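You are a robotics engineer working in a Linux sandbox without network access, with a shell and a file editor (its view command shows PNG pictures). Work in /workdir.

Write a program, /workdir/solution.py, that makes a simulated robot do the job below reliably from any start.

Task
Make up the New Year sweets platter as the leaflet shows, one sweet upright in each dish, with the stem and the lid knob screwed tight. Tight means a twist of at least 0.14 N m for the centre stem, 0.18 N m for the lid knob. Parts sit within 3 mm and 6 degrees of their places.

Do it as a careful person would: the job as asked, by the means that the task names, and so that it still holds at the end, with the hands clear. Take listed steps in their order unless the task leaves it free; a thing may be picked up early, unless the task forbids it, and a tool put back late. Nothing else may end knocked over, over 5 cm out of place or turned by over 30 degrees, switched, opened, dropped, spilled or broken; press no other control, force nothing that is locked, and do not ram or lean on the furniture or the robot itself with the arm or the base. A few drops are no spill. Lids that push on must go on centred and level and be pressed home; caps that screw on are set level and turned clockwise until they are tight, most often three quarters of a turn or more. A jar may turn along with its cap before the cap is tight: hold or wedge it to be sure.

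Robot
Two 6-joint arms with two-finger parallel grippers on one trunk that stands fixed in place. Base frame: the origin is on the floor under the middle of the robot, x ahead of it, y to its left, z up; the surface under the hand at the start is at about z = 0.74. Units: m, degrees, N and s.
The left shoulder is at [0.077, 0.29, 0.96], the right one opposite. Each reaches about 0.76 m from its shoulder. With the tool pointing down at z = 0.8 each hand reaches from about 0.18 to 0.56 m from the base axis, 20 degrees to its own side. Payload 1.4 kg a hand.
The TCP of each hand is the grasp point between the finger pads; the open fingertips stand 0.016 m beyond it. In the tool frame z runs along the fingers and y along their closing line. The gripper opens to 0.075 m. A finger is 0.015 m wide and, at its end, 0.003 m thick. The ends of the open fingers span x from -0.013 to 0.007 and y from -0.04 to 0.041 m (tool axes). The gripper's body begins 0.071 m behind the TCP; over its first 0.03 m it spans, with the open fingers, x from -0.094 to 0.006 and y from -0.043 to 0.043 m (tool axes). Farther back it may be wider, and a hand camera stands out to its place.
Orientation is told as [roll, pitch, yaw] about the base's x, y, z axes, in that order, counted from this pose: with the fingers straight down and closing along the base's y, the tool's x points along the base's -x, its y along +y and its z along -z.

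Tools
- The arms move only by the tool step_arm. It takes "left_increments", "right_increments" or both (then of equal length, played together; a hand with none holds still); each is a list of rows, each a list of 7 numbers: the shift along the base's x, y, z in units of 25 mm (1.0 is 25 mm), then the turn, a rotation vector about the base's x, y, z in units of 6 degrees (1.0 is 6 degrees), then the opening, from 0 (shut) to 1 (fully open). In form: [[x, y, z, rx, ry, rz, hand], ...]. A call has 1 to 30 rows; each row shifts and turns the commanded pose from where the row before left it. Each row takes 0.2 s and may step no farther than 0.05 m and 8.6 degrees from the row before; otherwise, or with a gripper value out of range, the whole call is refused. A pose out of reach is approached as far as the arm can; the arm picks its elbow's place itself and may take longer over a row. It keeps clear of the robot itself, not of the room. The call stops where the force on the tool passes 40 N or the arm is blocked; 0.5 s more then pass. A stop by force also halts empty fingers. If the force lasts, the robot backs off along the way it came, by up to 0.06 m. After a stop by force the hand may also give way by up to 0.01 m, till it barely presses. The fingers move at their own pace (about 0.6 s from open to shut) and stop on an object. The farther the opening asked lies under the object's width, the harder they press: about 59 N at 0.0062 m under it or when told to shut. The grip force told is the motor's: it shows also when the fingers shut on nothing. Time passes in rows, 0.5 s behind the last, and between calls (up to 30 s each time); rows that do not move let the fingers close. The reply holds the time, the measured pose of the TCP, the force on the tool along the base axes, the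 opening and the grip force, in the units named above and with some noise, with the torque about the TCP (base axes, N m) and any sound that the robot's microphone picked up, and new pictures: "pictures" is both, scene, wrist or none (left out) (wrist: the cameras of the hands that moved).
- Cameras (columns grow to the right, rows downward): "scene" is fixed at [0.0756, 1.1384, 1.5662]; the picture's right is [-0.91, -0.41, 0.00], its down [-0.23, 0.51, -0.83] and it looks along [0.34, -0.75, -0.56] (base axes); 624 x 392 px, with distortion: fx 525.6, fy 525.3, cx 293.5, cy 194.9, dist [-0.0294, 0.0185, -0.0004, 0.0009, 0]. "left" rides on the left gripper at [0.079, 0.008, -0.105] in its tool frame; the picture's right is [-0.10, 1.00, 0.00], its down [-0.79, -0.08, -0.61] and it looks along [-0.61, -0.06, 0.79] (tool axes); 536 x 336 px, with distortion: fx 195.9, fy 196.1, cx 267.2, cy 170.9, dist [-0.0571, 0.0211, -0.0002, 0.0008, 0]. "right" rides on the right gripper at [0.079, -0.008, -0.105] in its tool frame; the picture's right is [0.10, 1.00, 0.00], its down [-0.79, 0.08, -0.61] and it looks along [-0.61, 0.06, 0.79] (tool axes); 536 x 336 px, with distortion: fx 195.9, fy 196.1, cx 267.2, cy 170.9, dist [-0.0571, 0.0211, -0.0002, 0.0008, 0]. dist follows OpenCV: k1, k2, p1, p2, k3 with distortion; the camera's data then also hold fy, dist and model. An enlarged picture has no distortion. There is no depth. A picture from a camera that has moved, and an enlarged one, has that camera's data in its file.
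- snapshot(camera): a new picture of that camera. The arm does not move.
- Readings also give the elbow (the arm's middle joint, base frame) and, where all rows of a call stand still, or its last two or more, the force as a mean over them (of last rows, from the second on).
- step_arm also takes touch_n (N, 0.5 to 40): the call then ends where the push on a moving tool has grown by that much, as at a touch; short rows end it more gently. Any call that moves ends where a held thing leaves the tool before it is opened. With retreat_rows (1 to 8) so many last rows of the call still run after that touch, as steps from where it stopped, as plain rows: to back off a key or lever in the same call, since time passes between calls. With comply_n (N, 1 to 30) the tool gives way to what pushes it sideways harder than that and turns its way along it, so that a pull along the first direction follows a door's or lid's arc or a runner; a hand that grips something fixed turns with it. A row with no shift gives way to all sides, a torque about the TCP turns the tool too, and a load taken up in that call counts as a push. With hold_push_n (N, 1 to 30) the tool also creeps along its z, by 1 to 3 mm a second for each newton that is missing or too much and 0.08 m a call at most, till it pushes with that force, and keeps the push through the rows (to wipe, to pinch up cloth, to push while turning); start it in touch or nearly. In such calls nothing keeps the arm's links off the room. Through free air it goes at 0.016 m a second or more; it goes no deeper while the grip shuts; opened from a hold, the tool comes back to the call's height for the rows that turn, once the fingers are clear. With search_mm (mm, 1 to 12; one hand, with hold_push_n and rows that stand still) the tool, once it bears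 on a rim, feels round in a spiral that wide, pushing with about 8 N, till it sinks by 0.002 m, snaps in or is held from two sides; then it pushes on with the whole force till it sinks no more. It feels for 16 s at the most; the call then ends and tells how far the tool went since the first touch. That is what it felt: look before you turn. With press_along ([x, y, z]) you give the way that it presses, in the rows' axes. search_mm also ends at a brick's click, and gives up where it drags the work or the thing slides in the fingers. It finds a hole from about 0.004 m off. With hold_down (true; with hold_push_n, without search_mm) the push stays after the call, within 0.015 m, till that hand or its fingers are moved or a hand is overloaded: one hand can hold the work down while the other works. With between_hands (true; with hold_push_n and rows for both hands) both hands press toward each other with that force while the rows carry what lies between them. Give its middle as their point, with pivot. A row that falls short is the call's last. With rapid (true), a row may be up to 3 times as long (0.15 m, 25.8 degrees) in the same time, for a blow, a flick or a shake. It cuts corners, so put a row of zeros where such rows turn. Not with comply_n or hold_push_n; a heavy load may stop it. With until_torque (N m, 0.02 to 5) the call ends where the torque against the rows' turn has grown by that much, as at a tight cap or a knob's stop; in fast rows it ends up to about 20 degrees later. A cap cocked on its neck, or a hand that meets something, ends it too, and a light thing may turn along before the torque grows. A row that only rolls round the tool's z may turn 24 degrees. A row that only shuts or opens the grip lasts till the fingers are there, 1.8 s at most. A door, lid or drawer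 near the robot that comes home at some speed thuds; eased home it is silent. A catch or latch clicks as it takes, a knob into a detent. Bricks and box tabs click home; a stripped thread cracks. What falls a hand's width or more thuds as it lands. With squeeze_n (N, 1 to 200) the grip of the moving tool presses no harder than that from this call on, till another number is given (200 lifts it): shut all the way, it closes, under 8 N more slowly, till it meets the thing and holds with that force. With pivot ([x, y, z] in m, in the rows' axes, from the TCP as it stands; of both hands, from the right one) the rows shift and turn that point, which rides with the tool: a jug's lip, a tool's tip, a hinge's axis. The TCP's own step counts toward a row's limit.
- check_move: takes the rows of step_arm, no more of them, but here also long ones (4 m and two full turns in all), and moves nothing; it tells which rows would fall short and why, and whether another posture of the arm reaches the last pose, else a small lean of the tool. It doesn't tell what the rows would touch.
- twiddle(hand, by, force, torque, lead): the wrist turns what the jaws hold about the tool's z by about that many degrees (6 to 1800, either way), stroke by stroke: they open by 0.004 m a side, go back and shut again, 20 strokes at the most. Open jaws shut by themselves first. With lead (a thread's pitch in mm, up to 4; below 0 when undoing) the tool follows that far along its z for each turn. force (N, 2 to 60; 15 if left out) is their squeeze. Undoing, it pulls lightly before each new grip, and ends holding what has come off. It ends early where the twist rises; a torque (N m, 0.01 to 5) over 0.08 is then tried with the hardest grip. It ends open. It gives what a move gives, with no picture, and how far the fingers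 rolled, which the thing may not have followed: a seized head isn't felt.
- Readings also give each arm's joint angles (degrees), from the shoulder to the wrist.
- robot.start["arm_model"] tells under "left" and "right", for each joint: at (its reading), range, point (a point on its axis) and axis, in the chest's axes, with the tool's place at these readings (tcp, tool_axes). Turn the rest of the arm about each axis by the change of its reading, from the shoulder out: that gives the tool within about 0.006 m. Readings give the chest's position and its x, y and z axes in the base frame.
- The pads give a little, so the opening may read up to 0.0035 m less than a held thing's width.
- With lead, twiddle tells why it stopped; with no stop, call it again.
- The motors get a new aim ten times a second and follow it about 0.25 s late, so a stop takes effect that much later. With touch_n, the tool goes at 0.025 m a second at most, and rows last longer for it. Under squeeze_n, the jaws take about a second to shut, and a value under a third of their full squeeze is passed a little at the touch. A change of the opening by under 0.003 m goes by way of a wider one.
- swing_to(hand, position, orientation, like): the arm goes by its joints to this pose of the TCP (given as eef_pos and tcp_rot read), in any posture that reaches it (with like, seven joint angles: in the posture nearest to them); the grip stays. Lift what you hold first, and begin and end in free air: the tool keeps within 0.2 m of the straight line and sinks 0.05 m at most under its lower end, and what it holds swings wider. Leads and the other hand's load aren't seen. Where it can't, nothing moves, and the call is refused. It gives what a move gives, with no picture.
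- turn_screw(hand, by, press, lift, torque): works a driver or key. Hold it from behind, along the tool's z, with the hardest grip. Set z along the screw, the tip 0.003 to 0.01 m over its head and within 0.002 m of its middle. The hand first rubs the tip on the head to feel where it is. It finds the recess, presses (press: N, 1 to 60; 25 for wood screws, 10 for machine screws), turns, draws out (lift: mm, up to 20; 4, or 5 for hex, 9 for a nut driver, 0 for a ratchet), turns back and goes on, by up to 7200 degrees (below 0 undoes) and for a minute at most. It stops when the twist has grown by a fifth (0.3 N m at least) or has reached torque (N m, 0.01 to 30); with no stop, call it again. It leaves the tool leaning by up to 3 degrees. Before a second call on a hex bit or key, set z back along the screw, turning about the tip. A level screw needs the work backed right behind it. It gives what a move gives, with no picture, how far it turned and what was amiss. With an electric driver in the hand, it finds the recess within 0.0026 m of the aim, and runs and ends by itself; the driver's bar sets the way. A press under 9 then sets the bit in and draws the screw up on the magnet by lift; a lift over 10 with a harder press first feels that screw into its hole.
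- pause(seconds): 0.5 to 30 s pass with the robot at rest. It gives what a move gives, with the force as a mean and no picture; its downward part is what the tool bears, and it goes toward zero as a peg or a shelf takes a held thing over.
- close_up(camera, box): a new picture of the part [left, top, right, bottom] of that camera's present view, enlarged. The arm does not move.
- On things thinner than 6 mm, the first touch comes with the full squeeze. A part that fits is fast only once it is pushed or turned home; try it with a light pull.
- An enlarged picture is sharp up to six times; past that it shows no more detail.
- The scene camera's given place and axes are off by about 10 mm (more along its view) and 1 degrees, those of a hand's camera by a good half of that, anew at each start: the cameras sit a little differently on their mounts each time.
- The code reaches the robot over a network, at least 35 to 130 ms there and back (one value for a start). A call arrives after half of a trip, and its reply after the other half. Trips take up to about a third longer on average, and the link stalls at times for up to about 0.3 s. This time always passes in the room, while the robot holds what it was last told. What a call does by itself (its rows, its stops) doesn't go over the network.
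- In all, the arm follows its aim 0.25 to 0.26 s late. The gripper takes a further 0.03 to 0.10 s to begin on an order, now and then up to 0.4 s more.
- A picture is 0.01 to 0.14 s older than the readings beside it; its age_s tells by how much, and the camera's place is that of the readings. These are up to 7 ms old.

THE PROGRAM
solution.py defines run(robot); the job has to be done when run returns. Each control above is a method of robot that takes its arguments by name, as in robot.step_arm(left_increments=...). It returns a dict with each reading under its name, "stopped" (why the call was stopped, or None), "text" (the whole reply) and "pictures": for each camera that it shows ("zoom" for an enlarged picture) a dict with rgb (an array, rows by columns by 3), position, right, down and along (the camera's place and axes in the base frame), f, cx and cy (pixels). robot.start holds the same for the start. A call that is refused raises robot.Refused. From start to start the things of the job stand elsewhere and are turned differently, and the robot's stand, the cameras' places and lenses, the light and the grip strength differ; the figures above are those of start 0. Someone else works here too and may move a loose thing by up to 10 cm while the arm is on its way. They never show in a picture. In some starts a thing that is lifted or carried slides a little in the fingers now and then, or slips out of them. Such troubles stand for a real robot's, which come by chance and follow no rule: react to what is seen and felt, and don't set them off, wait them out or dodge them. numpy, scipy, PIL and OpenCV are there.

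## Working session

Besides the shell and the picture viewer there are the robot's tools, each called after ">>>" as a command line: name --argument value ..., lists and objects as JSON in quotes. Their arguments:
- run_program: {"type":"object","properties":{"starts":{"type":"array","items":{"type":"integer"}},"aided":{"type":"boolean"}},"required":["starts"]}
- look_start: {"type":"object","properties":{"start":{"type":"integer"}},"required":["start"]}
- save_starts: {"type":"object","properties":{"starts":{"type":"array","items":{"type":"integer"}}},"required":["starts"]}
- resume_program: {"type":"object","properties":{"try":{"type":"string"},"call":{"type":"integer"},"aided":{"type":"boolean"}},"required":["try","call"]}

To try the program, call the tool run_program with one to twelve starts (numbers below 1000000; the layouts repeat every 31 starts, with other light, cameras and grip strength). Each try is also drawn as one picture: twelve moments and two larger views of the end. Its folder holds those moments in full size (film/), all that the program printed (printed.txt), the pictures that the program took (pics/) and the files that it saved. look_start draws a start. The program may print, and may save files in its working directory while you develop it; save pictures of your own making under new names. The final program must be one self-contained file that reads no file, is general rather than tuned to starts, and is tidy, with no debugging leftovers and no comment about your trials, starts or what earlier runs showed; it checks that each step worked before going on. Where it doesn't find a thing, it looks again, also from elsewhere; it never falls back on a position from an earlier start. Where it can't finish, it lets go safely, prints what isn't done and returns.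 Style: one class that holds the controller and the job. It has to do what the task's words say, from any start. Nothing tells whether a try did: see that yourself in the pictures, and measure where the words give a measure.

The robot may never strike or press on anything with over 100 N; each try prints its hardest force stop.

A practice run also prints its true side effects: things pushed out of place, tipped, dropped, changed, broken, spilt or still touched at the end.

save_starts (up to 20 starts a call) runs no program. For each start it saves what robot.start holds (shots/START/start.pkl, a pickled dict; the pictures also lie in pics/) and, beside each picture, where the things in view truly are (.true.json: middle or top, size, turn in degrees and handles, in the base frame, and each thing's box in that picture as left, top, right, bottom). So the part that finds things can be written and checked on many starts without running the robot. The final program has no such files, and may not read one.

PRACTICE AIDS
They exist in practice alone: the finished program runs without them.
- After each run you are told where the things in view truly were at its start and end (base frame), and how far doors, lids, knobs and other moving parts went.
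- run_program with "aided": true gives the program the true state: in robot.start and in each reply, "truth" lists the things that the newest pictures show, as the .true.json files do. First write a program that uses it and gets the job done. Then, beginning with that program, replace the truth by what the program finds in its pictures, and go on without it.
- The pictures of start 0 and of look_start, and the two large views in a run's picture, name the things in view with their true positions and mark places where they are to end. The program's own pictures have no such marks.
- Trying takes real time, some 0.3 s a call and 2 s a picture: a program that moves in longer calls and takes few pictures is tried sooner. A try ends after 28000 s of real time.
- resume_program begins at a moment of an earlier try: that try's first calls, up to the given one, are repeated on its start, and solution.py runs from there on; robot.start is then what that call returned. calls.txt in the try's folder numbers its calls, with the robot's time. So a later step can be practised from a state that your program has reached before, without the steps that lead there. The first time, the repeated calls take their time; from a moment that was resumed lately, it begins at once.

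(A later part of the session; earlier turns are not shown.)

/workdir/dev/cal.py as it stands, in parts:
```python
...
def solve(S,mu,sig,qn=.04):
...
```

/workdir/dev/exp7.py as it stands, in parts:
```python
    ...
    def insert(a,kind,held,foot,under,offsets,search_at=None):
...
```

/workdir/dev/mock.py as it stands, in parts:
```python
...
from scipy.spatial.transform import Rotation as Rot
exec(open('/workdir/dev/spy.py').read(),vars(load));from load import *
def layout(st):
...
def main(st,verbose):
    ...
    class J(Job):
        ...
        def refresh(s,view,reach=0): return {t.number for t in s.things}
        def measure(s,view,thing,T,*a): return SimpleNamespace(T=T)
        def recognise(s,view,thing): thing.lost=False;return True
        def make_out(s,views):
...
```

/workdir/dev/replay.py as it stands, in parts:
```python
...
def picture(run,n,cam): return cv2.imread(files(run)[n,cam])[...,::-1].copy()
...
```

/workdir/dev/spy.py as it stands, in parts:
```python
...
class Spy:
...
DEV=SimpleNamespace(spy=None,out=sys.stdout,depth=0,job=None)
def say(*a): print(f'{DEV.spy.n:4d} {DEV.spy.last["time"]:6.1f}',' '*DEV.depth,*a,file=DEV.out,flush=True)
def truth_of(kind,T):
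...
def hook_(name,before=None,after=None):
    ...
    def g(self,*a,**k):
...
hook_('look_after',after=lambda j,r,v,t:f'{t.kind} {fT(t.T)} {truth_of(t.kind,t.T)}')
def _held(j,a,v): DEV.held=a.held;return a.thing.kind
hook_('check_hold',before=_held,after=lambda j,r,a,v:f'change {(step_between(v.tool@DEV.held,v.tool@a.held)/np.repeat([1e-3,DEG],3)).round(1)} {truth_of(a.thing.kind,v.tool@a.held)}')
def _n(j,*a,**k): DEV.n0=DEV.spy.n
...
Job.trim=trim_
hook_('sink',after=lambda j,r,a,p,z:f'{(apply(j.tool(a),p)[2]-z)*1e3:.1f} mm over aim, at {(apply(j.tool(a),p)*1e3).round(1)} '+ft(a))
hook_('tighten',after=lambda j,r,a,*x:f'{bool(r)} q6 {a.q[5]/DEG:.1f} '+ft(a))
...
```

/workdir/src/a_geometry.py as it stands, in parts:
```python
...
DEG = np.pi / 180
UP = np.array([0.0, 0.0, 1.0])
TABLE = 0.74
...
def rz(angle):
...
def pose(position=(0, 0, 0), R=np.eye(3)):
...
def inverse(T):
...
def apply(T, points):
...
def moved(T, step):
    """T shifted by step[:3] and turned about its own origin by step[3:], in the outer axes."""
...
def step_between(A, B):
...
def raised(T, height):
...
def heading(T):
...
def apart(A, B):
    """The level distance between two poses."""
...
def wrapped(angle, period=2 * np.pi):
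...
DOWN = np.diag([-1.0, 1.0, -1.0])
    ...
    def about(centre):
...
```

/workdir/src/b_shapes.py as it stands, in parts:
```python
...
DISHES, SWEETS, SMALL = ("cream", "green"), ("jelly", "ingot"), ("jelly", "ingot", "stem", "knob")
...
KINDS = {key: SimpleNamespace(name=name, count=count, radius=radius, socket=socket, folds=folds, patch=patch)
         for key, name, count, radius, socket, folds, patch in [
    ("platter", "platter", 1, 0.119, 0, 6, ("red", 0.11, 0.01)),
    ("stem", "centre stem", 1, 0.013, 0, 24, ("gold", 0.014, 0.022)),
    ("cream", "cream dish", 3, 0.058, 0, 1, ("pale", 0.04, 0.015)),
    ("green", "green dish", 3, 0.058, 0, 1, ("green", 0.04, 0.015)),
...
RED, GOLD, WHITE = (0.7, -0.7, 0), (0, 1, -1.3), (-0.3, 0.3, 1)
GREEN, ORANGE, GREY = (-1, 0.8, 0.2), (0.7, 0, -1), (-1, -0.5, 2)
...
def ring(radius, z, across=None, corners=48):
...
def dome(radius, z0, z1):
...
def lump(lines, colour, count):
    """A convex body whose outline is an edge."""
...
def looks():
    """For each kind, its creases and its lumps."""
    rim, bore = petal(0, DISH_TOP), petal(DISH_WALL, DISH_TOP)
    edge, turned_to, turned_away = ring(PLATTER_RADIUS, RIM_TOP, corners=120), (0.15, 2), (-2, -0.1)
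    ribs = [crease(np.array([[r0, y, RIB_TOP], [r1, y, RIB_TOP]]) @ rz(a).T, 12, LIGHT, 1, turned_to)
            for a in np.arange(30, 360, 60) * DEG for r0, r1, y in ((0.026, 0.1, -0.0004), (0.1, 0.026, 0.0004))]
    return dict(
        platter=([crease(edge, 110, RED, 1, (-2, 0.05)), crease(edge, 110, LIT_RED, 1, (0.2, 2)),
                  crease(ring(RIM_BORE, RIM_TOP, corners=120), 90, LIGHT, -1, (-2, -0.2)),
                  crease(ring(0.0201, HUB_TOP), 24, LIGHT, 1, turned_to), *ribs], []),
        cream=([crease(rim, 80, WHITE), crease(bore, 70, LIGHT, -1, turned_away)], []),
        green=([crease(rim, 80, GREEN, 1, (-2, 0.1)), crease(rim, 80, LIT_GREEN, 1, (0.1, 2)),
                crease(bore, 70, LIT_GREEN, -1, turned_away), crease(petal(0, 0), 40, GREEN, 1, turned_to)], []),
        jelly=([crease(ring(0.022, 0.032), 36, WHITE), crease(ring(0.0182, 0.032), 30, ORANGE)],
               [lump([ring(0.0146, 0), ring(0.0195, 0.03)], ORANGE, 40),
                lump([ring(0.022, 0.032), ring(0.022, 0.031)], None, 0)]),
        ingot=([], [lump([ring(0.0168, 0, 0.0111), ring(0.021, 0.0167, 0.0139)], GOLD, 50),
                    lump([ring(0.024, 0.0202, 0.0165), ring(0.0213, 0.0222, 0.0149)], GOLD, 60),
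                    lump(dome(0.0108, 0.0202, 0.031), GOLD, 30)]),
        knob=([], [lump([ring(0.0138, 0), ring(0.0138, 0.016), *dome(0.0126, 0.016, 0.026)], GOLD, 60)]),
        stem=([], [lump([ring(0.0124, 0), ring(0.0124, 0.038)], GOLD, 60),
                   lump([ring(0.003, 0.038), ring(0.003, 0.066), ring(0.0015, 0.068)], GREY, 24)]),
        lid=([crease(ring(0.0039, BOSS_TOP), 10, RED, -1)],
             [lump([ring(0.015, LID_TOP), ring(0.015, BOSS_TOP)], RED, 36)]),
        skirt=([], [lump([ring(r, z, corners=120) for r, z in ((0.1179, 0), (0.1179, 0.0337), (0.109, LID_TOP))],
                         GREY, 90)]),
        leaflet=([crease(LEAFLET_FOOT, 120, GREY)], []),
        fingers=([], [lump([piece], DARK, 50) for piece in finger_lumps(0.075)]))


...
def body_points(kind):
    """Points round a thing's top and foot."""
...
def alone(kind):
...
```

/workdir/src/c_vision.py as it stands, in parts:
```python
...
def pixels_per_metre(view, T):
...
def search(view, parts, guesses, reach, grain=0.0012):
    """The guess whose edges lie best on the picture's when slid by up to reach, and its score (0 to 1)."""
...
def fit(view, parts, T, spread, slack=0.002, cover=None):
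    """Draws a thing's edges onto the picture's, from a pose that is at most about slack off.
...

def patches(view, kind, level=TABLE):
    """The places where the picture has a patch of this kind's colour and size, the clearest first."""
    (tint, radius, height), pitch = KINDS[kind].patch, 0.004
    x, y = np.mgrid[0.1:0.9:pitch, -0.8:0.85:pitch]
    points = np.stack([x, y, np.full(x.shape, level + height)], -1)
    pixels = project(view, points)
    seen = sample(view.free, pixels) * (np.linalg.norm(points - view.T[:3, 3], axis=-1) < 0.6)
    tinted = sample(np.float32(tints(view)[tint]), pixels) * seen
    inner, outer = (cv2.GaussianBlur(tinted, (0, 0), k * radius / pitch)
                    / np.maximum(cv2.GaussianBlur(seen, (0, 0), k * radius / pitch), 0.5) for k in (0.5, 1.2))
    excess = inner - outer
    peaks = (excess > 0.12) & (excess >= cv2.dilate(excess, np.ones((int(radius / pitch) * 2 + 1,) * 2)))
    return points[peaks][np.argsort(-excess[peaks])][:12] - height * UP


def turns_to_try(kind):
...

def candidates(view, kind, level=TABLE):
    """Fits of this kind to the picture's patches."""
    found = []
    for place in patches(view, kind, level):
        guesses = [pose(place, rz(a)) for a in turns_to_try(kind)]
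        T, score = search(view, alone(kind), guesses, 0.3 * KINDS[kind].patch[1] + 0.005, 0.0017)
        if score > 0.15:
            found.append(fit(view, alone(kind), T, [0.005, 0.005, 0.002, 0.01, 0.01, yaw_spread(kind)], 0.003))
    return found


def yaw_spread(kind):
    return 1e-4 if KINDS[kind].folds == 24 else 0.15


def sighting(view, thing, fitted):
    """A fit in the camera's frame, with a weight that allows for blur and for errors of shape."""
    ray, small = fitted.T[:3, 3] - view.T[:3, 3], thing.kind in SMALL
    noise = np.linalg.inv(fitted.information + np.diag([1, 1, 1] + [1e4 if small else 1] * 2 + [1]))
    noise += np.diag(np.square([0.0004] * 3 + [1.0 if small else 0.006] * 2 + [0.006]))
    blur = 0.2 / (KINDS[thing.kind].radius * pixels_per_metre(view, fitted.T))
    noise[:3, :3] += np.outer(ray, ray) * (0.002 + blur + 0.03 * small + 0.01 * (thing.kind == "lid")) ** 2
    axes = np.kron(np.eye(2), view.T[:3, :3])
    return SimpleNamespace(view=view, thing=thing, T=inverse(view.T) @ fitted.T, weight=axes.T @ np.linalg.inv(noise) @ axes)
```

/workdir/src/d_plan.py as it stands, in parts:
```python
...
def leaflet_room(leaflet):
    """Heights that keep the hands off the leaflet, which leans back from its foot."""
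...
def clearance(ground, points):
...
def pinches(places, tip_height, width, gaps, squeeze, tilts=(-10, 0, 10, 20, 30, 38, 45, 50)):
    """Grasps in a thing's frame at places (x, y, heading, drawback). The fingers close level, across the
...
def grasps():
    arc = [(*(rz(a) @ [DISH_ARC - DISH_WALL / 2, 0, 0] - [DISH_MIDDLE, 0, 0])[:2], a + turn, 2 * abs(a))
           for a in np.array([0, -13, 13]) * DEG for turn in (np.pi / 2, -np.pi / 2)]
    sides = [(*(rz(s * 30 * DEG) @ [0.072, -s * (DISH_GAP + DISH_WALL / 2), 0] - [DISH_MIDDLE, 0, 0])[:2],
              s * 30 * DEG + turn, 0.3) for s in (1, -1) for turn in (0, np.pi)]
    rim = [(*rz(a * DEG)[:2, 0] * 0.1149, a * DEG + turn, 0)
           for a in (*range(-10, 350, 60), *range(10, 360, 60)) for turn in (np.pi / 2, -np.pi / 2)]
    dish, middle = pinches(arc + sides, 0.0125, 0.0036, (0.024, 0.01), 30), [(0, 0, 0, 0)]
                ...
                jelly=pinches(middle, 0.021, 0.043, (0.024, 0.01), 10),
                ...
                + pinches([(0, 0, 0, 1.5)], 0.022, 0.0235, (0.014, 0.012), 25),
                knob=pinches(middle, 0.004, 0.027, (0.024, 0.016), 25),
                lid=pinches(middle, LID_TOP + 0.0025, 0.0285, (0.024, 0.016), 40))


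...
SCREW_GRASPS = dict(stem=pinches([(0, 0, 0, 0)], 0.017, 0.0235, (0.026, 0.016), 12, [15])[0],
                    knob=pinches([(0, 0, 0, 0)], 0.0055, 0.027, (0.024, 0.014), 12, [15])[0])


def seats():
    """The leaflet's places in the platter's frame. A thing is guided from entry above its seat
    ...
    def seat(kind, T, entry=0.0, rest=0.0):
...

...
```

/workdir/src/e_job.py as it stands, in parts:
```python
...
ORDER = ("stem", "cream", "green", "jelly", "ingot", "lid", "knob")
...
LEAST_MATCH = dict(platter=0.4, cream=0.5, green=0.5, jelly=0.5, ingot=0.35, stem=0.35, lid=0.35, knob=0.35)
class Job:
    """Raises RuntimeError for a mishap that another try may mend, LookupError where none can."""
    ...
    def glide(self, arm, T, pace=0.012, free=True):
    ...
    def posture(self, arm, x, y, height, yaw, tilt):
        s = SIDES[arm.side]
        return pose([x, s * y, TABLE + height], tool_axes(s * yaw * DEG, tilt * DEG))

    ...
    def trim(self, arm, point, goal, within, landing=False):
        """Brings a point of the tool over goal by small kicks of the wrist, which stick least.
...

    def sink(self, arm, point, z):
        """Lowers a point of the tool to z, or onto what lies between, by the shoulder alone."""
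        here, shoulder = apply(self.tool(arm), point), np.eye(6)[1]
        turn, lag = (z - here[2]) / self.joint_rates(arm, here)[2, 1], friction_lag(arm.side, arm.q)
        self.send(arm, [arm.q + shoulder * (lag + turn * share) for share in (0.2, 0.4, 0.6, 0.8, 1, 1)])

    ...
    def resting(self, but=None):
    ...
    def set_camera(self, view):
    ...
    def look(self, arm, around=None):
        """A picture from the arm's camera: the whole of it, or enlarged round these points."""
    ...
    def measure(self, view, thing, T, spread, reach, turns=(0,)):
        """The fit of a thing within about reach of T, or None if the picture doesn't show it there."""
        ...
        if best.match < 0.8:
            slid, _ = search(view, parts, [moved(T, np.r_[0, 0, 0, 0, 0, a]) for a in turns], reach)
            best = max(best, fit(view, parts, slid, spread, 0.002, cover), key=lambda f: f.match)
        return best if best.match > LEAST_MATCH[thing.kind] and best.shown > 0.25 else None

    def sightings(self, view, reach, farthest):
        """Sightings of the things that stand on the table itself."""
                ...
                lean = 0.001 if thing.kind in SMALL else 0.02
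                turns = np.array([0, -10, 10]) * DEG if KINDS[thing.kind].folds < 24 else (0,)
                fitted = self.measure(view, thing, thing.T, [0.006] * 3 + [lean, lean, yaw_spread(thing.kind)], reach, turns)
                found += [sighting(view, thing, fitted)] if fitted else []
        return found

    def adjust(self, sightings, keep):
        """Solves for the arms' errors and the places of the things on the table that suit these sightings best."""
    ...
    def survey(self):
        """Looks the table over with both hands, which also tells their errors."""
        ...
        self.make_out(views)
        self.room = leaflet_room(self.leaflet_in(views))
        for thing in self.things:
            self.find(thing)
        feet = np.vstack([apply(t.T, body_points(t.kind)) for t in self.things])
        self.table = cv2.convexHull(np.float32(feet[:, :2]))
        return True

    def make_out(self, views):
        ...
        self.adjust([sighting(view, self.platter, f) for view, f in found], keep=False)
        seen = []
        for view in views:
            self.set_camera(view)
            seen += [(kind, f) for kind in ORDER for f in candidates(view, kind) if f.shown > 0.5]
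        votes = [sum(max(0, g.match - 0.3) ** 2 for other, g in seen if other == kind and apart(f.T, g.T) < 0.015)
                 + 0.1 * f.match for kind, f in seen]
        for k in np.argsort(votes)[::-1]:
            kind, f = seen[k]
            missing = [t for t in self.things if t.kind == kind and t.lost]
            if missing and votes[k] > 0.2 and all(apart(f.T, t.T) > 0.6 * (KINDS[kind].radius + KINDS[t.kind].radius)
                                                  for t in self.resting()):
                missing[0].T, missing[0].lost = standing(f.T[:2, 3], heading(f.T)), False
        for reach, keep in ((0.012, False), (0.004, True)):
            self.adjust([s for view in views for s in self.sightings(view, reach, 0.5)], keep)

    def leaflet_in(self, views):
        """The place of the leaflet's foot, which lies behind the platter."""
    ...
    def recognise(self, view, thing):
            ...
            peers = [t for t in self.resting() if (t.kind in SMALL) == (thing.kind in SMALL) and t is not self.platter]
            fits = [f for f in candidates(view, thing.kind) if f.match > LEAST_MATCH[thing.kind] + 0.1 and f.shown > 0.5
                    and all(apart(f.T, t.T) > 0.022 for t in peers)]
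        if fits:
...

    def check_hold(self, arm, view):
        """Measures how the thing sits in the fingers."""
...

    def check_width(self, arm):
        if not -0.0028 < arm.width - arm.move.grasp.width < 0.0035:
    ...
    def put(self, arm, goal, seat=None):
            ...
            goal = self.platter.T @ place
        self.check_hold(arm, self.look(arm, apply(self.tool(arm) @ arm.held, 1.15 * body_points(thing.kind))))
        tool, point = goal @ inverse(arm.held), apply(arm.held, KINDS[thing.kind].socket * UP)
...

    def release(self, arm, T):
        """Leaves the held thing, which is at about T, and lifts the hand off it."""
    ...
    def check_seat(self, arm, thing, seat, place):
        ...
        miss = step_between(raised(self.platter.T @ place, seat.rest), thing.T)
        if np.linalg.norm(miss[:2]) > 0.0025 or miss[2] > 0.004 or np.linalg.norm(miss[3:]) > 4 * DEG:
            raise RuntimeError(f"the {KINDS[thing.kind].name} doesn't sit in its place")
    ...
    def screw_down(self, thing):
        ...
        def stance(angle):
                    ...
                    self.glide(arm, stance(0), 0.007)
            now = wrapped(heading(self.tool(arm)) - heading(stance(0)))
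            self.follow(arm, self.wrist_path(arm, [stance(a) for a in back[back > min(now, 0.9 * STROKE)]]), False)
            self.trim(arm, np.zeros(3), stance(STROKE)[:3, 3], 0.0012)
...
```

```bash
cd /workdir; python3 - <<'E'
import re
def sub(p,*pairs):
    s=open(p).read()
    for a,b in zip(pairs[::2],pairs[1::2]):
        assert s.count(a)==1,(p,a,s.count(a));s=s.replace(a,b)
    open(p,'w').write(s)
def between(p,a,b,new):
    s=open(p).read();i=s.index(a);j=s.index(b,i);open(p,'w').write(s[:i]+new+s[j:])
open('dev/ed.py','w').write('''def sub(p,*pairs):
    p='/workdir/'+p;s=open(p).read()
    for a,b in zip(pairs[::2],pairs[1::2]):
        assert s.count(a)==1,(p,a,s.count(a));s=s.replace(a,b)
    open(p,'w').write(s)
def between(p,a,b,new):
    p='/workdir/'+p;s=open(p).read();assert s.count(a)==1,(a,s.count(a));i=s.index(a);j=s.index(b,i+1) if b else len(s);open(p,'w').write(s[:i]+new+s[j:])
A,B,C,D,E='src/a_geometry.py src/b_shapes.py src/c_vision.py src/d_plan.py src/e_job.py'.split()
''')
sub('src/b_shapes.py','''knob=([], [lump([ring(0.0138, 0), ring(0.0138, 0.016), *dome(0.0126, 0.016, 0.026)], GOLD, 60)]),''',
'''knob=([], [lump([ring(0.0134, 0), ring(0.0134, 0.0125), *dome(0.012, 0.0125, 0.024)], GOLD, 60)]),''',
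'''lump([ring(0.0124, 0), ring(0.0124, 0.038)], GOLD, 60),
                   lump([ring(0.003, 0.038), ring(0.003, 0.066), ring(0.0015, 0.068)], GREY, 24)''',
'''lump([ring(0.0121, 0), ring(0.0121, 0.0378)], GOLD, 60),
                   lump([ring(0.0026, 0.038), ring(0.0026, 0.0655), ring(0.0015, 0.0675)], GREY, 24)''')
sub('src/d_plan.py','knob=pinches([(0, 0, 0, 0)], 0.0055,','knob=pinches([(0, 0, 0, 0)], 0.0045,','knob=pinches(middle, 0.004,','knob=pinches(middle, 0.0035,',
'''def seats():''','''def landing_offsets():
    """Where to try a landing, along and across the fingers' plane; the likeliest first."""
    offsets = np.array([[i + j % 2 / 2, j * 0.87, 0] for i, j in product(range(-5, 6), range(-3, 4))]) * 0.0013
    return offsets[np.argsort(np.linalg.norm(offsets * [1, 1.7, 0], axis=1))][:30]


def seats():''')
between('src/c_vision.py','def candidates(','def yaw_spread','''def fit_nearby(view, parts, T, turns, reach, spread, cover=None, grain=0.0012):
    """The best fit from T turned by any of these angles and slid by up to reach; None if nothing lies there."""
    fits = []
    for sector in np.array_split(turns, 3 if len(turns) > 3 else 1):
        slid, score = search(view, parts, [moved(T, np.r_[0, 0, 0, 0, 0, a]) for a in sector], reach, grain)
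        fits += [fit(view, parts, slid, spread, 0.0025, cover)] if score > 0.12 else []
    return max(fits, key=lambda f: f.match, default=None)


def candidates(view, kind, room):
    """Fits of this kind to those of the picture's patches that don't lie on the leaflet."""
    spread, reach = [0.005, 0.005, 0.002, 0.01, 0.01, yaw_spread(kind)], 0.3 * KINDS[kind].patch[1] + 0.005
    fits = [fit_nearby(view, alone(kind), pose(place), turns_to_try(kind), reach, spread, grain=0.0017)
            for place in patches(view, kind) if clearance(room, np.linspace(view.T[:3, 3], place + 0.01 * UP, 40)) > 0]
    return [f for f in fits if f and f.shown > 0.5]


''')
sub('src/c_vision.py','def patches(view, kind, level=TABLE):','def patches(view, kind):','level + height','TABLE + height')
between('src/c_vision.py','def sighting(',None or '\n\n\n\n' if False else '    axes = np.kron','''def doubt_of(view, kind, fitted):
    """A fit's covariance, which allows for blur and for errors of shape."""
    ray, small = fitted.T[:3, 3] - view.T[:3, 3], kind in SMALL
    noise = np.linalg.inv(fitted.information + np.diag([1, 1, 1] + [1e4 if small else 1] * 2 + [1]))
    noise += np.diag(np.square([0.0004] * 3 + [1.0 if small else 0.006] * 2 + [0.006]))
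    blur = 0.2 / (KINDS[kind].radius * pixels_per_metre(view, fitted.T))
    noise[:3, :3] += np.outer(ray, ray) * (0.002 + blur + 0.03 * small + 0.01 * (kind == "lid")) ** 2
    return noise


def sighting(view, thing, fitted):
    """A fit and its weight in the camera's frame."""
    noise = doubt_of(view, thing.kind, fitted)
''')
E_='src/e_job.py'
sub(E_,'''            slid, _ = search(view, parts, [moved(T, np.r_[0, 0, 0, 0, 0, a]) for a in turns], reach)
            best = max(best, fit(view, parts, slid, spread, 0.002, cover), key=lambda f: f.match)
''','''            best = max(best, fit_nearby(view, parts, T, turns, reach, spread, cover) or best, key=lambda f: f.match)
''','''                turns = np.array([0, -10, 10]) * DEG if KINDS[thing.kind].folds < 24 else (0,)
''','''                turns = [a + b for a in ((0, 120, 240) if thing.kind in DISHES else (0,))
                         for b in ((-10, 0, 10) if KINDS[thing.kind].folds < 24 else (0,))]
''','''yaw_spread(thing.kind)], reach, turns)''','''yaw_spread(thing.kind)],
                                      reach, np.array(turns) * DEG)''',
'''        self.room = leaflet_room(self.leaflet_in(views))
''','',
'''        seen = []
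        for view in views:
            self.set_camera(view)
            seen += [(kind, f) for kind in ORDER for f in candidates(view, kind) if f.shown > 0.5]
        votes = [sum(max(0, g.match - 0.3) ** 2 for other, g in seen if other == kind and apart(f.T, g.T) < 0.015)
                 + 0.1 * f.match for kind, f in seen]
''','''        self.room = leaflet_room(self.leaflet_in(views))
        seen = [(kind, f) for view in views for kind in ORDER for f in candidates(view, kind, self.room)]
        votes = [sum(g.match ** 8 for other, g in seen if other == kind and apart(f.T, g.T) < 0.015
                     and abs(wrapped(heading(f.T) - heading(g.T), 2 * np.pi / KINDS[kind].folds)) < 20 * DEG)
                 + 0.1 * f.match for kind, f in seen]
''','''votes[k] > 0.2 and all(apart(f.T, t.T) > 0.6 * (KINDS[kind].radius + KINDS[t.kind].radius)
                                                  for t in self.resting()):''','''votes[k] > 0.25 and all(apart(f.T, t.T) > 0.02 + 0.5 * (KINDS[kind].radius + KINDS[t.kind].radius)
                                                   for t in self.resting()):''',
'''            self.adjust([s for view in views for s in self.sightings(view, reach, 0.5)], keep)
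''','''            self.adjust([s for view in views for s in self.sightings(view, reach, 0.5)], keep)
        self.room = leaflet_room(self.leaflet_in(views))
''',
'''            fits = [f for f in candidates(view, thing.kind) if f.match > LEAST_MATCH[thing.kind] + 0.1 and f.shown > 0.5
                    and all(apart(f.T, t.T) > 0.022 for t in peers)]''','''            fits = [f for f in candidates(view, thing.kind, self.room) if f.match > 0.72
                    and all(apart(f.T, t.T) > 0.03 for t in peers)]''',
'''        """Lowers a point of the tool to z, or onto what lies between, by the shoulder alone."""''','''        """Takes a point of the tool to the height z, or onto what lies between, by the shoulder alone."""''',
'''shoulder * (lag + turn * share)''','''shoulder * (np.sign(turn) * lag + turn * share)''','def sink(','def nod(')
between(E_,'    def check_hold(','    def check_width','''    def check_hold(self, arm):
        """Measures how the thing sits in the fingers, which leave it free only in their own plane."""
        thing = arm.thing
        view = self.look(arm, apply(self.tool(arm) @ arm.held, 1.15 * body_points(thing.kind)))
        T, leeway = view.tool @ arm.held, 0.003 if thing.kind in SMALL else 0.005
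        fitted = self.measure(view, thing, T, [leeway] * 3 + [10 * leeway] * 2 + [yaw_spread(thing.kind) / 3], 0.008)
        if fitted:
            axes = np.kron(np.eye(2), view.tool[:3, :3])
            spread = [0.002, 0.0004, 0.002] if thing.kind not in DISHES else [0.004] * 3
            prior = axes @ np.diag(np.square(spread + [0.04] * 3)) @ axes.T
            step = prior @ np.linalg.solve(prior + doubt_of(view, thing.kind, fitted), step_between(T, fitted.T))
            arm.held = inverse(view.tool) @ moved(T, step)

''')
between(E_,'        self.check_hold(arm, self.look(arm, apply','    def release','''        self.check_hold(arm)
        tool, point = goal @ inverse(arm.held), apply(arm.held, KINDS[thing.kind].socket * UP)
        self.glide(arm, raised(tool, entry + 0.006), 0.007)
        self.enter(arm, point, apply(raised(tool, entry), point), min(entry - rest, 0.008))
        if thing.kind == "lid":
            self.glide(arm, raised(tool, -0.003), 0.004, False)
        self.release(arm, goal)

    def enter(self, arm, point, mouth, depth):
        """Lowers a point of the held thing at mouth, and on by depth. If it lands on a rim, it tries round about."""
        for offset in landing_offsets():
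            if apply(self.tool(arm), point)[2] < mouth[2] + 0.003:
                self.nod(arm, point, mouth[2] + 0.005)
            self.trim(arm, point, mouth + rz(heading(self.tool(arm) @ pose(R=DOWN))) @ offset, 0.0005 if depth else 0.001, True)
            self.nod(arm, point, mouth[2] - depth - 0.003)
            if not depth or apply(self.tool(arm), point)[2] < mouth[2] - depth / 2:
                return
        raise RuntimeError(f"the {KINDS[arm.thing.kind].name} doesn't go in")

''')
sub(E_,'np.linalg.norm(miss[:2]) > 0.0025 or','np.linalg.norm(miss[:2]) > (0.005 if seat.rest else 0.0025) or',
'wrapped(heading(self.tool(arm)) - heading(stance(0)))\n            self.follow','heading(self.tool(arm) @ inverse(stance(0)))\n            self.follow',
'now = wrapped(heading(self.tool(arm)) - heading(stance(0)))','now = heading(self.tool(arm) @ inverse(stance(0)))')
sub('dev/spy.py',"hook_('sink'","hook_('nod'",'''def _held(j,a,v): DEV.held=a.held;return a.thing.kind
hook_('check_hold',before=_held,after=lambda j,r,a,v:f'change {(step_between(v.tool@DEV.held,v.tool@a.held)/np.repeat([1e-3,DEG],3)).round(1)} {truth_of(a.thing.kind,v.tool@a.held)}')''',
'''_ch=Job.check_hold
def ch_(j,a):
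    h=a.held;_ch(j,a);T=j.tool(a);say('check_hold',f'change {(step_between(T@h,T@a.held)/np.repeat([1e-3,DEG],3)).round(1)} {truth_of(a.thing.kind,T@a.held)}')
Job.check_hold=ch_''')
sub('dev/mock.py',"def measure(s,view,thing,T,*a): return SimpleNamespace(T=T)","def measure(s,view,thing,T,*a): return SimpleNamespace(T=T)\n        def check_hold(s,arm): pass")
E
python3 dev/mock.py 0 && cat > dev/resurvey.py <<'E'
"""Runs the present survey code on the logged survey of a try."""
import sys;sys.path.insert(0,'/workdir/dev')
from vis import *
import load
exec(open('/workdir/dev/spy.py').read(),vars(load));from load import *
for run in sys.argv[1:]:
    D=pickle.load(open(f'/workdir/runs/{run}/log.pkl','rb'))
    class R:
        class Refused(Exception): pass
        start=D['start'];n=0
        def __getattr__(s,name):
            def call(**k):
                nm,_,r=D['log'][s.n];s.n+=1;assert nm==name,(s.n,nm,name)
                return dict(r,pictures={c:dict(p,rgb=picture(run,s.n,c)) for c,p in (r.get('pictures') or {}).items()})
            return call
    DEV.spy=Spy(R());j=Job(DEV.spy);j.find=lambda t:0;t0=time.time()
    try: j.survey()
    except TypeError: pass
    print(run,round(time.time()-t0))
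E
(python3 dev/resurvey.py 015_start0 > tmp/m1.txt 2>&1 & python3 dev/resurvey.py 015_start12 > tmp/m2.txt 2>&1; wait); tail -20 tmp/m1.txt | cut -c1-100;  tail -20 tmp/m2.txt | cut -c1-100
```

```text
The platter is made up.
0 jeL*0.1 jeR*0.1 drag[0.55 0.02][0.43 0.03] stR0.4 crL0.5 crL0.4 crL0.7 grL0.1 grL0.6 grL*1.5 grL1.1 jeL0.1 jeR0.1 jeR0.1 inL0.6 inR0.2 inR0.2 liR0.3 knR0.1 | calls 345 sim 740 cpu 12
  38   67.0  make_out -> 
      platter#0 [552.4 6.4 0.0 y-3] err mm [  0.4 -15.6] z 0.0 yaw -2.5 tilt est 0.0 true 0
      stem#1 [626.0 -177.9 0.0 y-0] err mm [ -4.  -18.9] z 0.0 yaw 0.0 tilt est 0.0 true 0
      cream#2 [403.6 215.9 0.0 y77] err mm [ 6.6 -8.1] z 0.0 yaw -2.6 tilt est 0.0 true 0
      cream#3 [529.5 222.8 0.0 y173] err mm [  7.5 -12.2] z 0.0 yaw -1.9 tilt est 0.0 true 0
      cream#4 [649.7 200.3 0.0 y-170] err mm [  6.7 -16.7] z 0.0 yaw -2.4 tilt est 0.0 true 0
      green#5 [399.8 334.4 0.0 y98] err mm [11.8 -7.6] z 0.0 yaw -1.8 tilt est 0.0 true 0
      green#6 [531.8 482.8 0.0 y-2] err mm [ 17.8 -12.2] z 0.0 yaw -2.3 tilt est 0.0 true 0
      green#7 [737.4 364.5 0.0 y176] err mm [ 14.4 -19.5] z 0.0 yaw -2.4 tilt est 0.0 true 0
      jelly#8 [362.4 -73.8 0.0 y-0] err mm [-3.6 -9.8] z 0.0 yaw 0.0 tilt est 0.0 true 0
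      jelly#9 [371.2 -211.7 0.0 y-0] err mm [ -8.8 -10.7] z 0.0 yaw 0.0 tilt est 0.0 true 0
      jelly#10 [396.2 82.3 0.0 y0] err mm [ 2.2 -7.7] z 0.0 yaw 0.0 tilt est 0.0 true 0
      ingot#11 [432.8 -148.8 0.0 y0] err mm [ -5.2 -11.8] z 0.0 yaw -1.9 tilt est 0.0 true 0
      ingot#12 [387.1 -303.6 0.0 y-23] err mm [-11.9 -11.6] z 0.0 yaw -3.3 tilt est 0.0 true 0
      ingot#13 [350.2 -415.7 0.0 y98] err mm [-15.8 -10.7] z 0.0 yaw -1.4 tilt est 0.0 true 0
      lid#14 [623.0 -387.3 0.0 y-0] err mm [-11.  -20.3] z 0.0 yaw 0.0 tilt est 0.0 true 0
      knob#15 [376.7 -479.7 0.0 y0] err mm [-17.3 -11.7] z 0.0 yaw 0.0 tilt est 0.0 true 0
      left [ 2.9  0.7 -1.5  3.1  3.5 -2.2] [-6.   4.4  2.8] [-0.32 -0.37  0.22] [14.4 -1.7 -8.6] [-0
      right [-1.8 -0.5  0.3 -0.4  0.9 -0.8] [-4.2  4.7 10.1] [ 0.49 -0.53 -0.28] [-14.5   1.5  -4. ]
015_start0 59
  38   73.8  make_out -> 
      platter#0 [480.0 21.5 0.0 y2] err mm [-5.  -2.5] z 0.0 yaw 0.1 tilt est 0.0 true 0
      stem#1 [444.7 -216.6 0.0 y0] err mm [-5.3 -3.6] z 0.0 yaw 0.0 tilt est 0.0 true 0
      cream#2 [452.7 228.8 0.0 y21] err mm [-4.3 -2.2] z 0.0 yaw 0.1 tilt est 0.0 true 0
      cream#3 [299.4 269.2 0.0 y9] err mm [-4.6 -1.8] z 0.0 yaw -0.6 tilt est 0.0 true 0
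      cream#4 [601.0 222.1 0.0 y180] err mm [-4.  -2.9] z 0.0 yaw -0.4 tilt est 0.0 true 0
      green#5 [505.5 393.8 0.0 y-13] err mm [-3.5 -1.2] z 0.0 yaw -0.5 tilt est 0.0 true 0
      green#6 [354.9 438.2 0.0 y-89] err mm [-3.1 -1.8] z 0.0 yaw -0.7 tilt est 0.0 true 0
      green#7 [697.4 414.0 0.0 y176] err mm [-2.6 -2. ] z 0.0 yaw 0.3 tilt est 0.0 true 0
      jelly#8 [302.1 111.5 0.0 y-0] err mm [-4.9 -2.5] z 0.0 yaw 0.0 tilt est 0.0 true 0
      jelly#9 [314.2 14.3 0.0 y-0] err mm [-5.8 -2.7] z 0.0 yaw 0.0 tilt est 0.0 true 0
      jelly#10 [288.7 -254.6 0.0 y-0] err mm [-5.3 -3.6] z 0.0 yaw 0.0 tilt est 0.0 true 0
      ingot#11 [510.2 -178.0 0.0 y-123] err mm [-4.8 -3. ] z 0.0 yaw -0.8 tilt est 0.0 true 0
      ingot#12 [307.8 -139.6 0.0 y-72] err mm [-5.2 -2.6] z 0.0 yaw 0.9 tilt est 0.0 true 0
      ingot#13 [270.4 -330.4 0.0 y-63] err mm [-5.6 -3.4] z 0.0 yaw -0.5 tilt est 0.0 true 0
      lid#14 [539.7 -373.4 0.0 y-0] err mm [-4.3 -4.4] z 0.0 yaw 0.0 tilt est 0.0 true 0
      knob#15 [346.3 -395.4 0.0 y-0] err mm [-5.7 -4.4] z 0.0 yaw 0.0 tilt est 0.0 true 0
      left [-0.2  0.8 -1.   0.4 -1.   1.2] [-14.   -0.8   9. ] [-0.3  -0.64 -0.08] [-8.5  0.8 -4. ] 
      right [-0.2 -0.7 -0.3  4.3  0.5 -0.3] [-2.1  0.6  0.9] [ 0.09 -0.08  0.21] [  8.5  -0.8 -11.2]
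015_start12 51
```

```bash
cd /workdir && wc -l src/*.py dev/*.py
```

```text
   245 src/a_geometry.py
   187 src/b_shapes.py
   194 src/c_vision.py
   100 src/d_plan.py
   758 src/e_job.py
     6 dev/build.py
    30 dev/cal.py
     8 dev/ed.py
    16 dev/exp1.py
    49 dev/exp2.py
    16 dev/exp3.py
    28 dev/exp4.py
    50 dev/exp5.py
    61 dev/exp6.py
    83 dev/exp7.py
    22 dev/exp8.py
    40 dev/harness.py
    55 dev/kin.py
    24 dev/lib.py
     5 dev/load.py
     6 dev/mkexp.py
    58 dev/mock.py
    31 dev/mock0.py
     9 dev/mont.py
   133 dev/motion0.py
    15 dev/plot.py
    44 dev/replay.py
    19 dev/resurvey.py
    30 dev/shapefit.py
    79 dev/spy.py
    19 dev/vis.py
    77 dev/vis0.py
  2497 total
```

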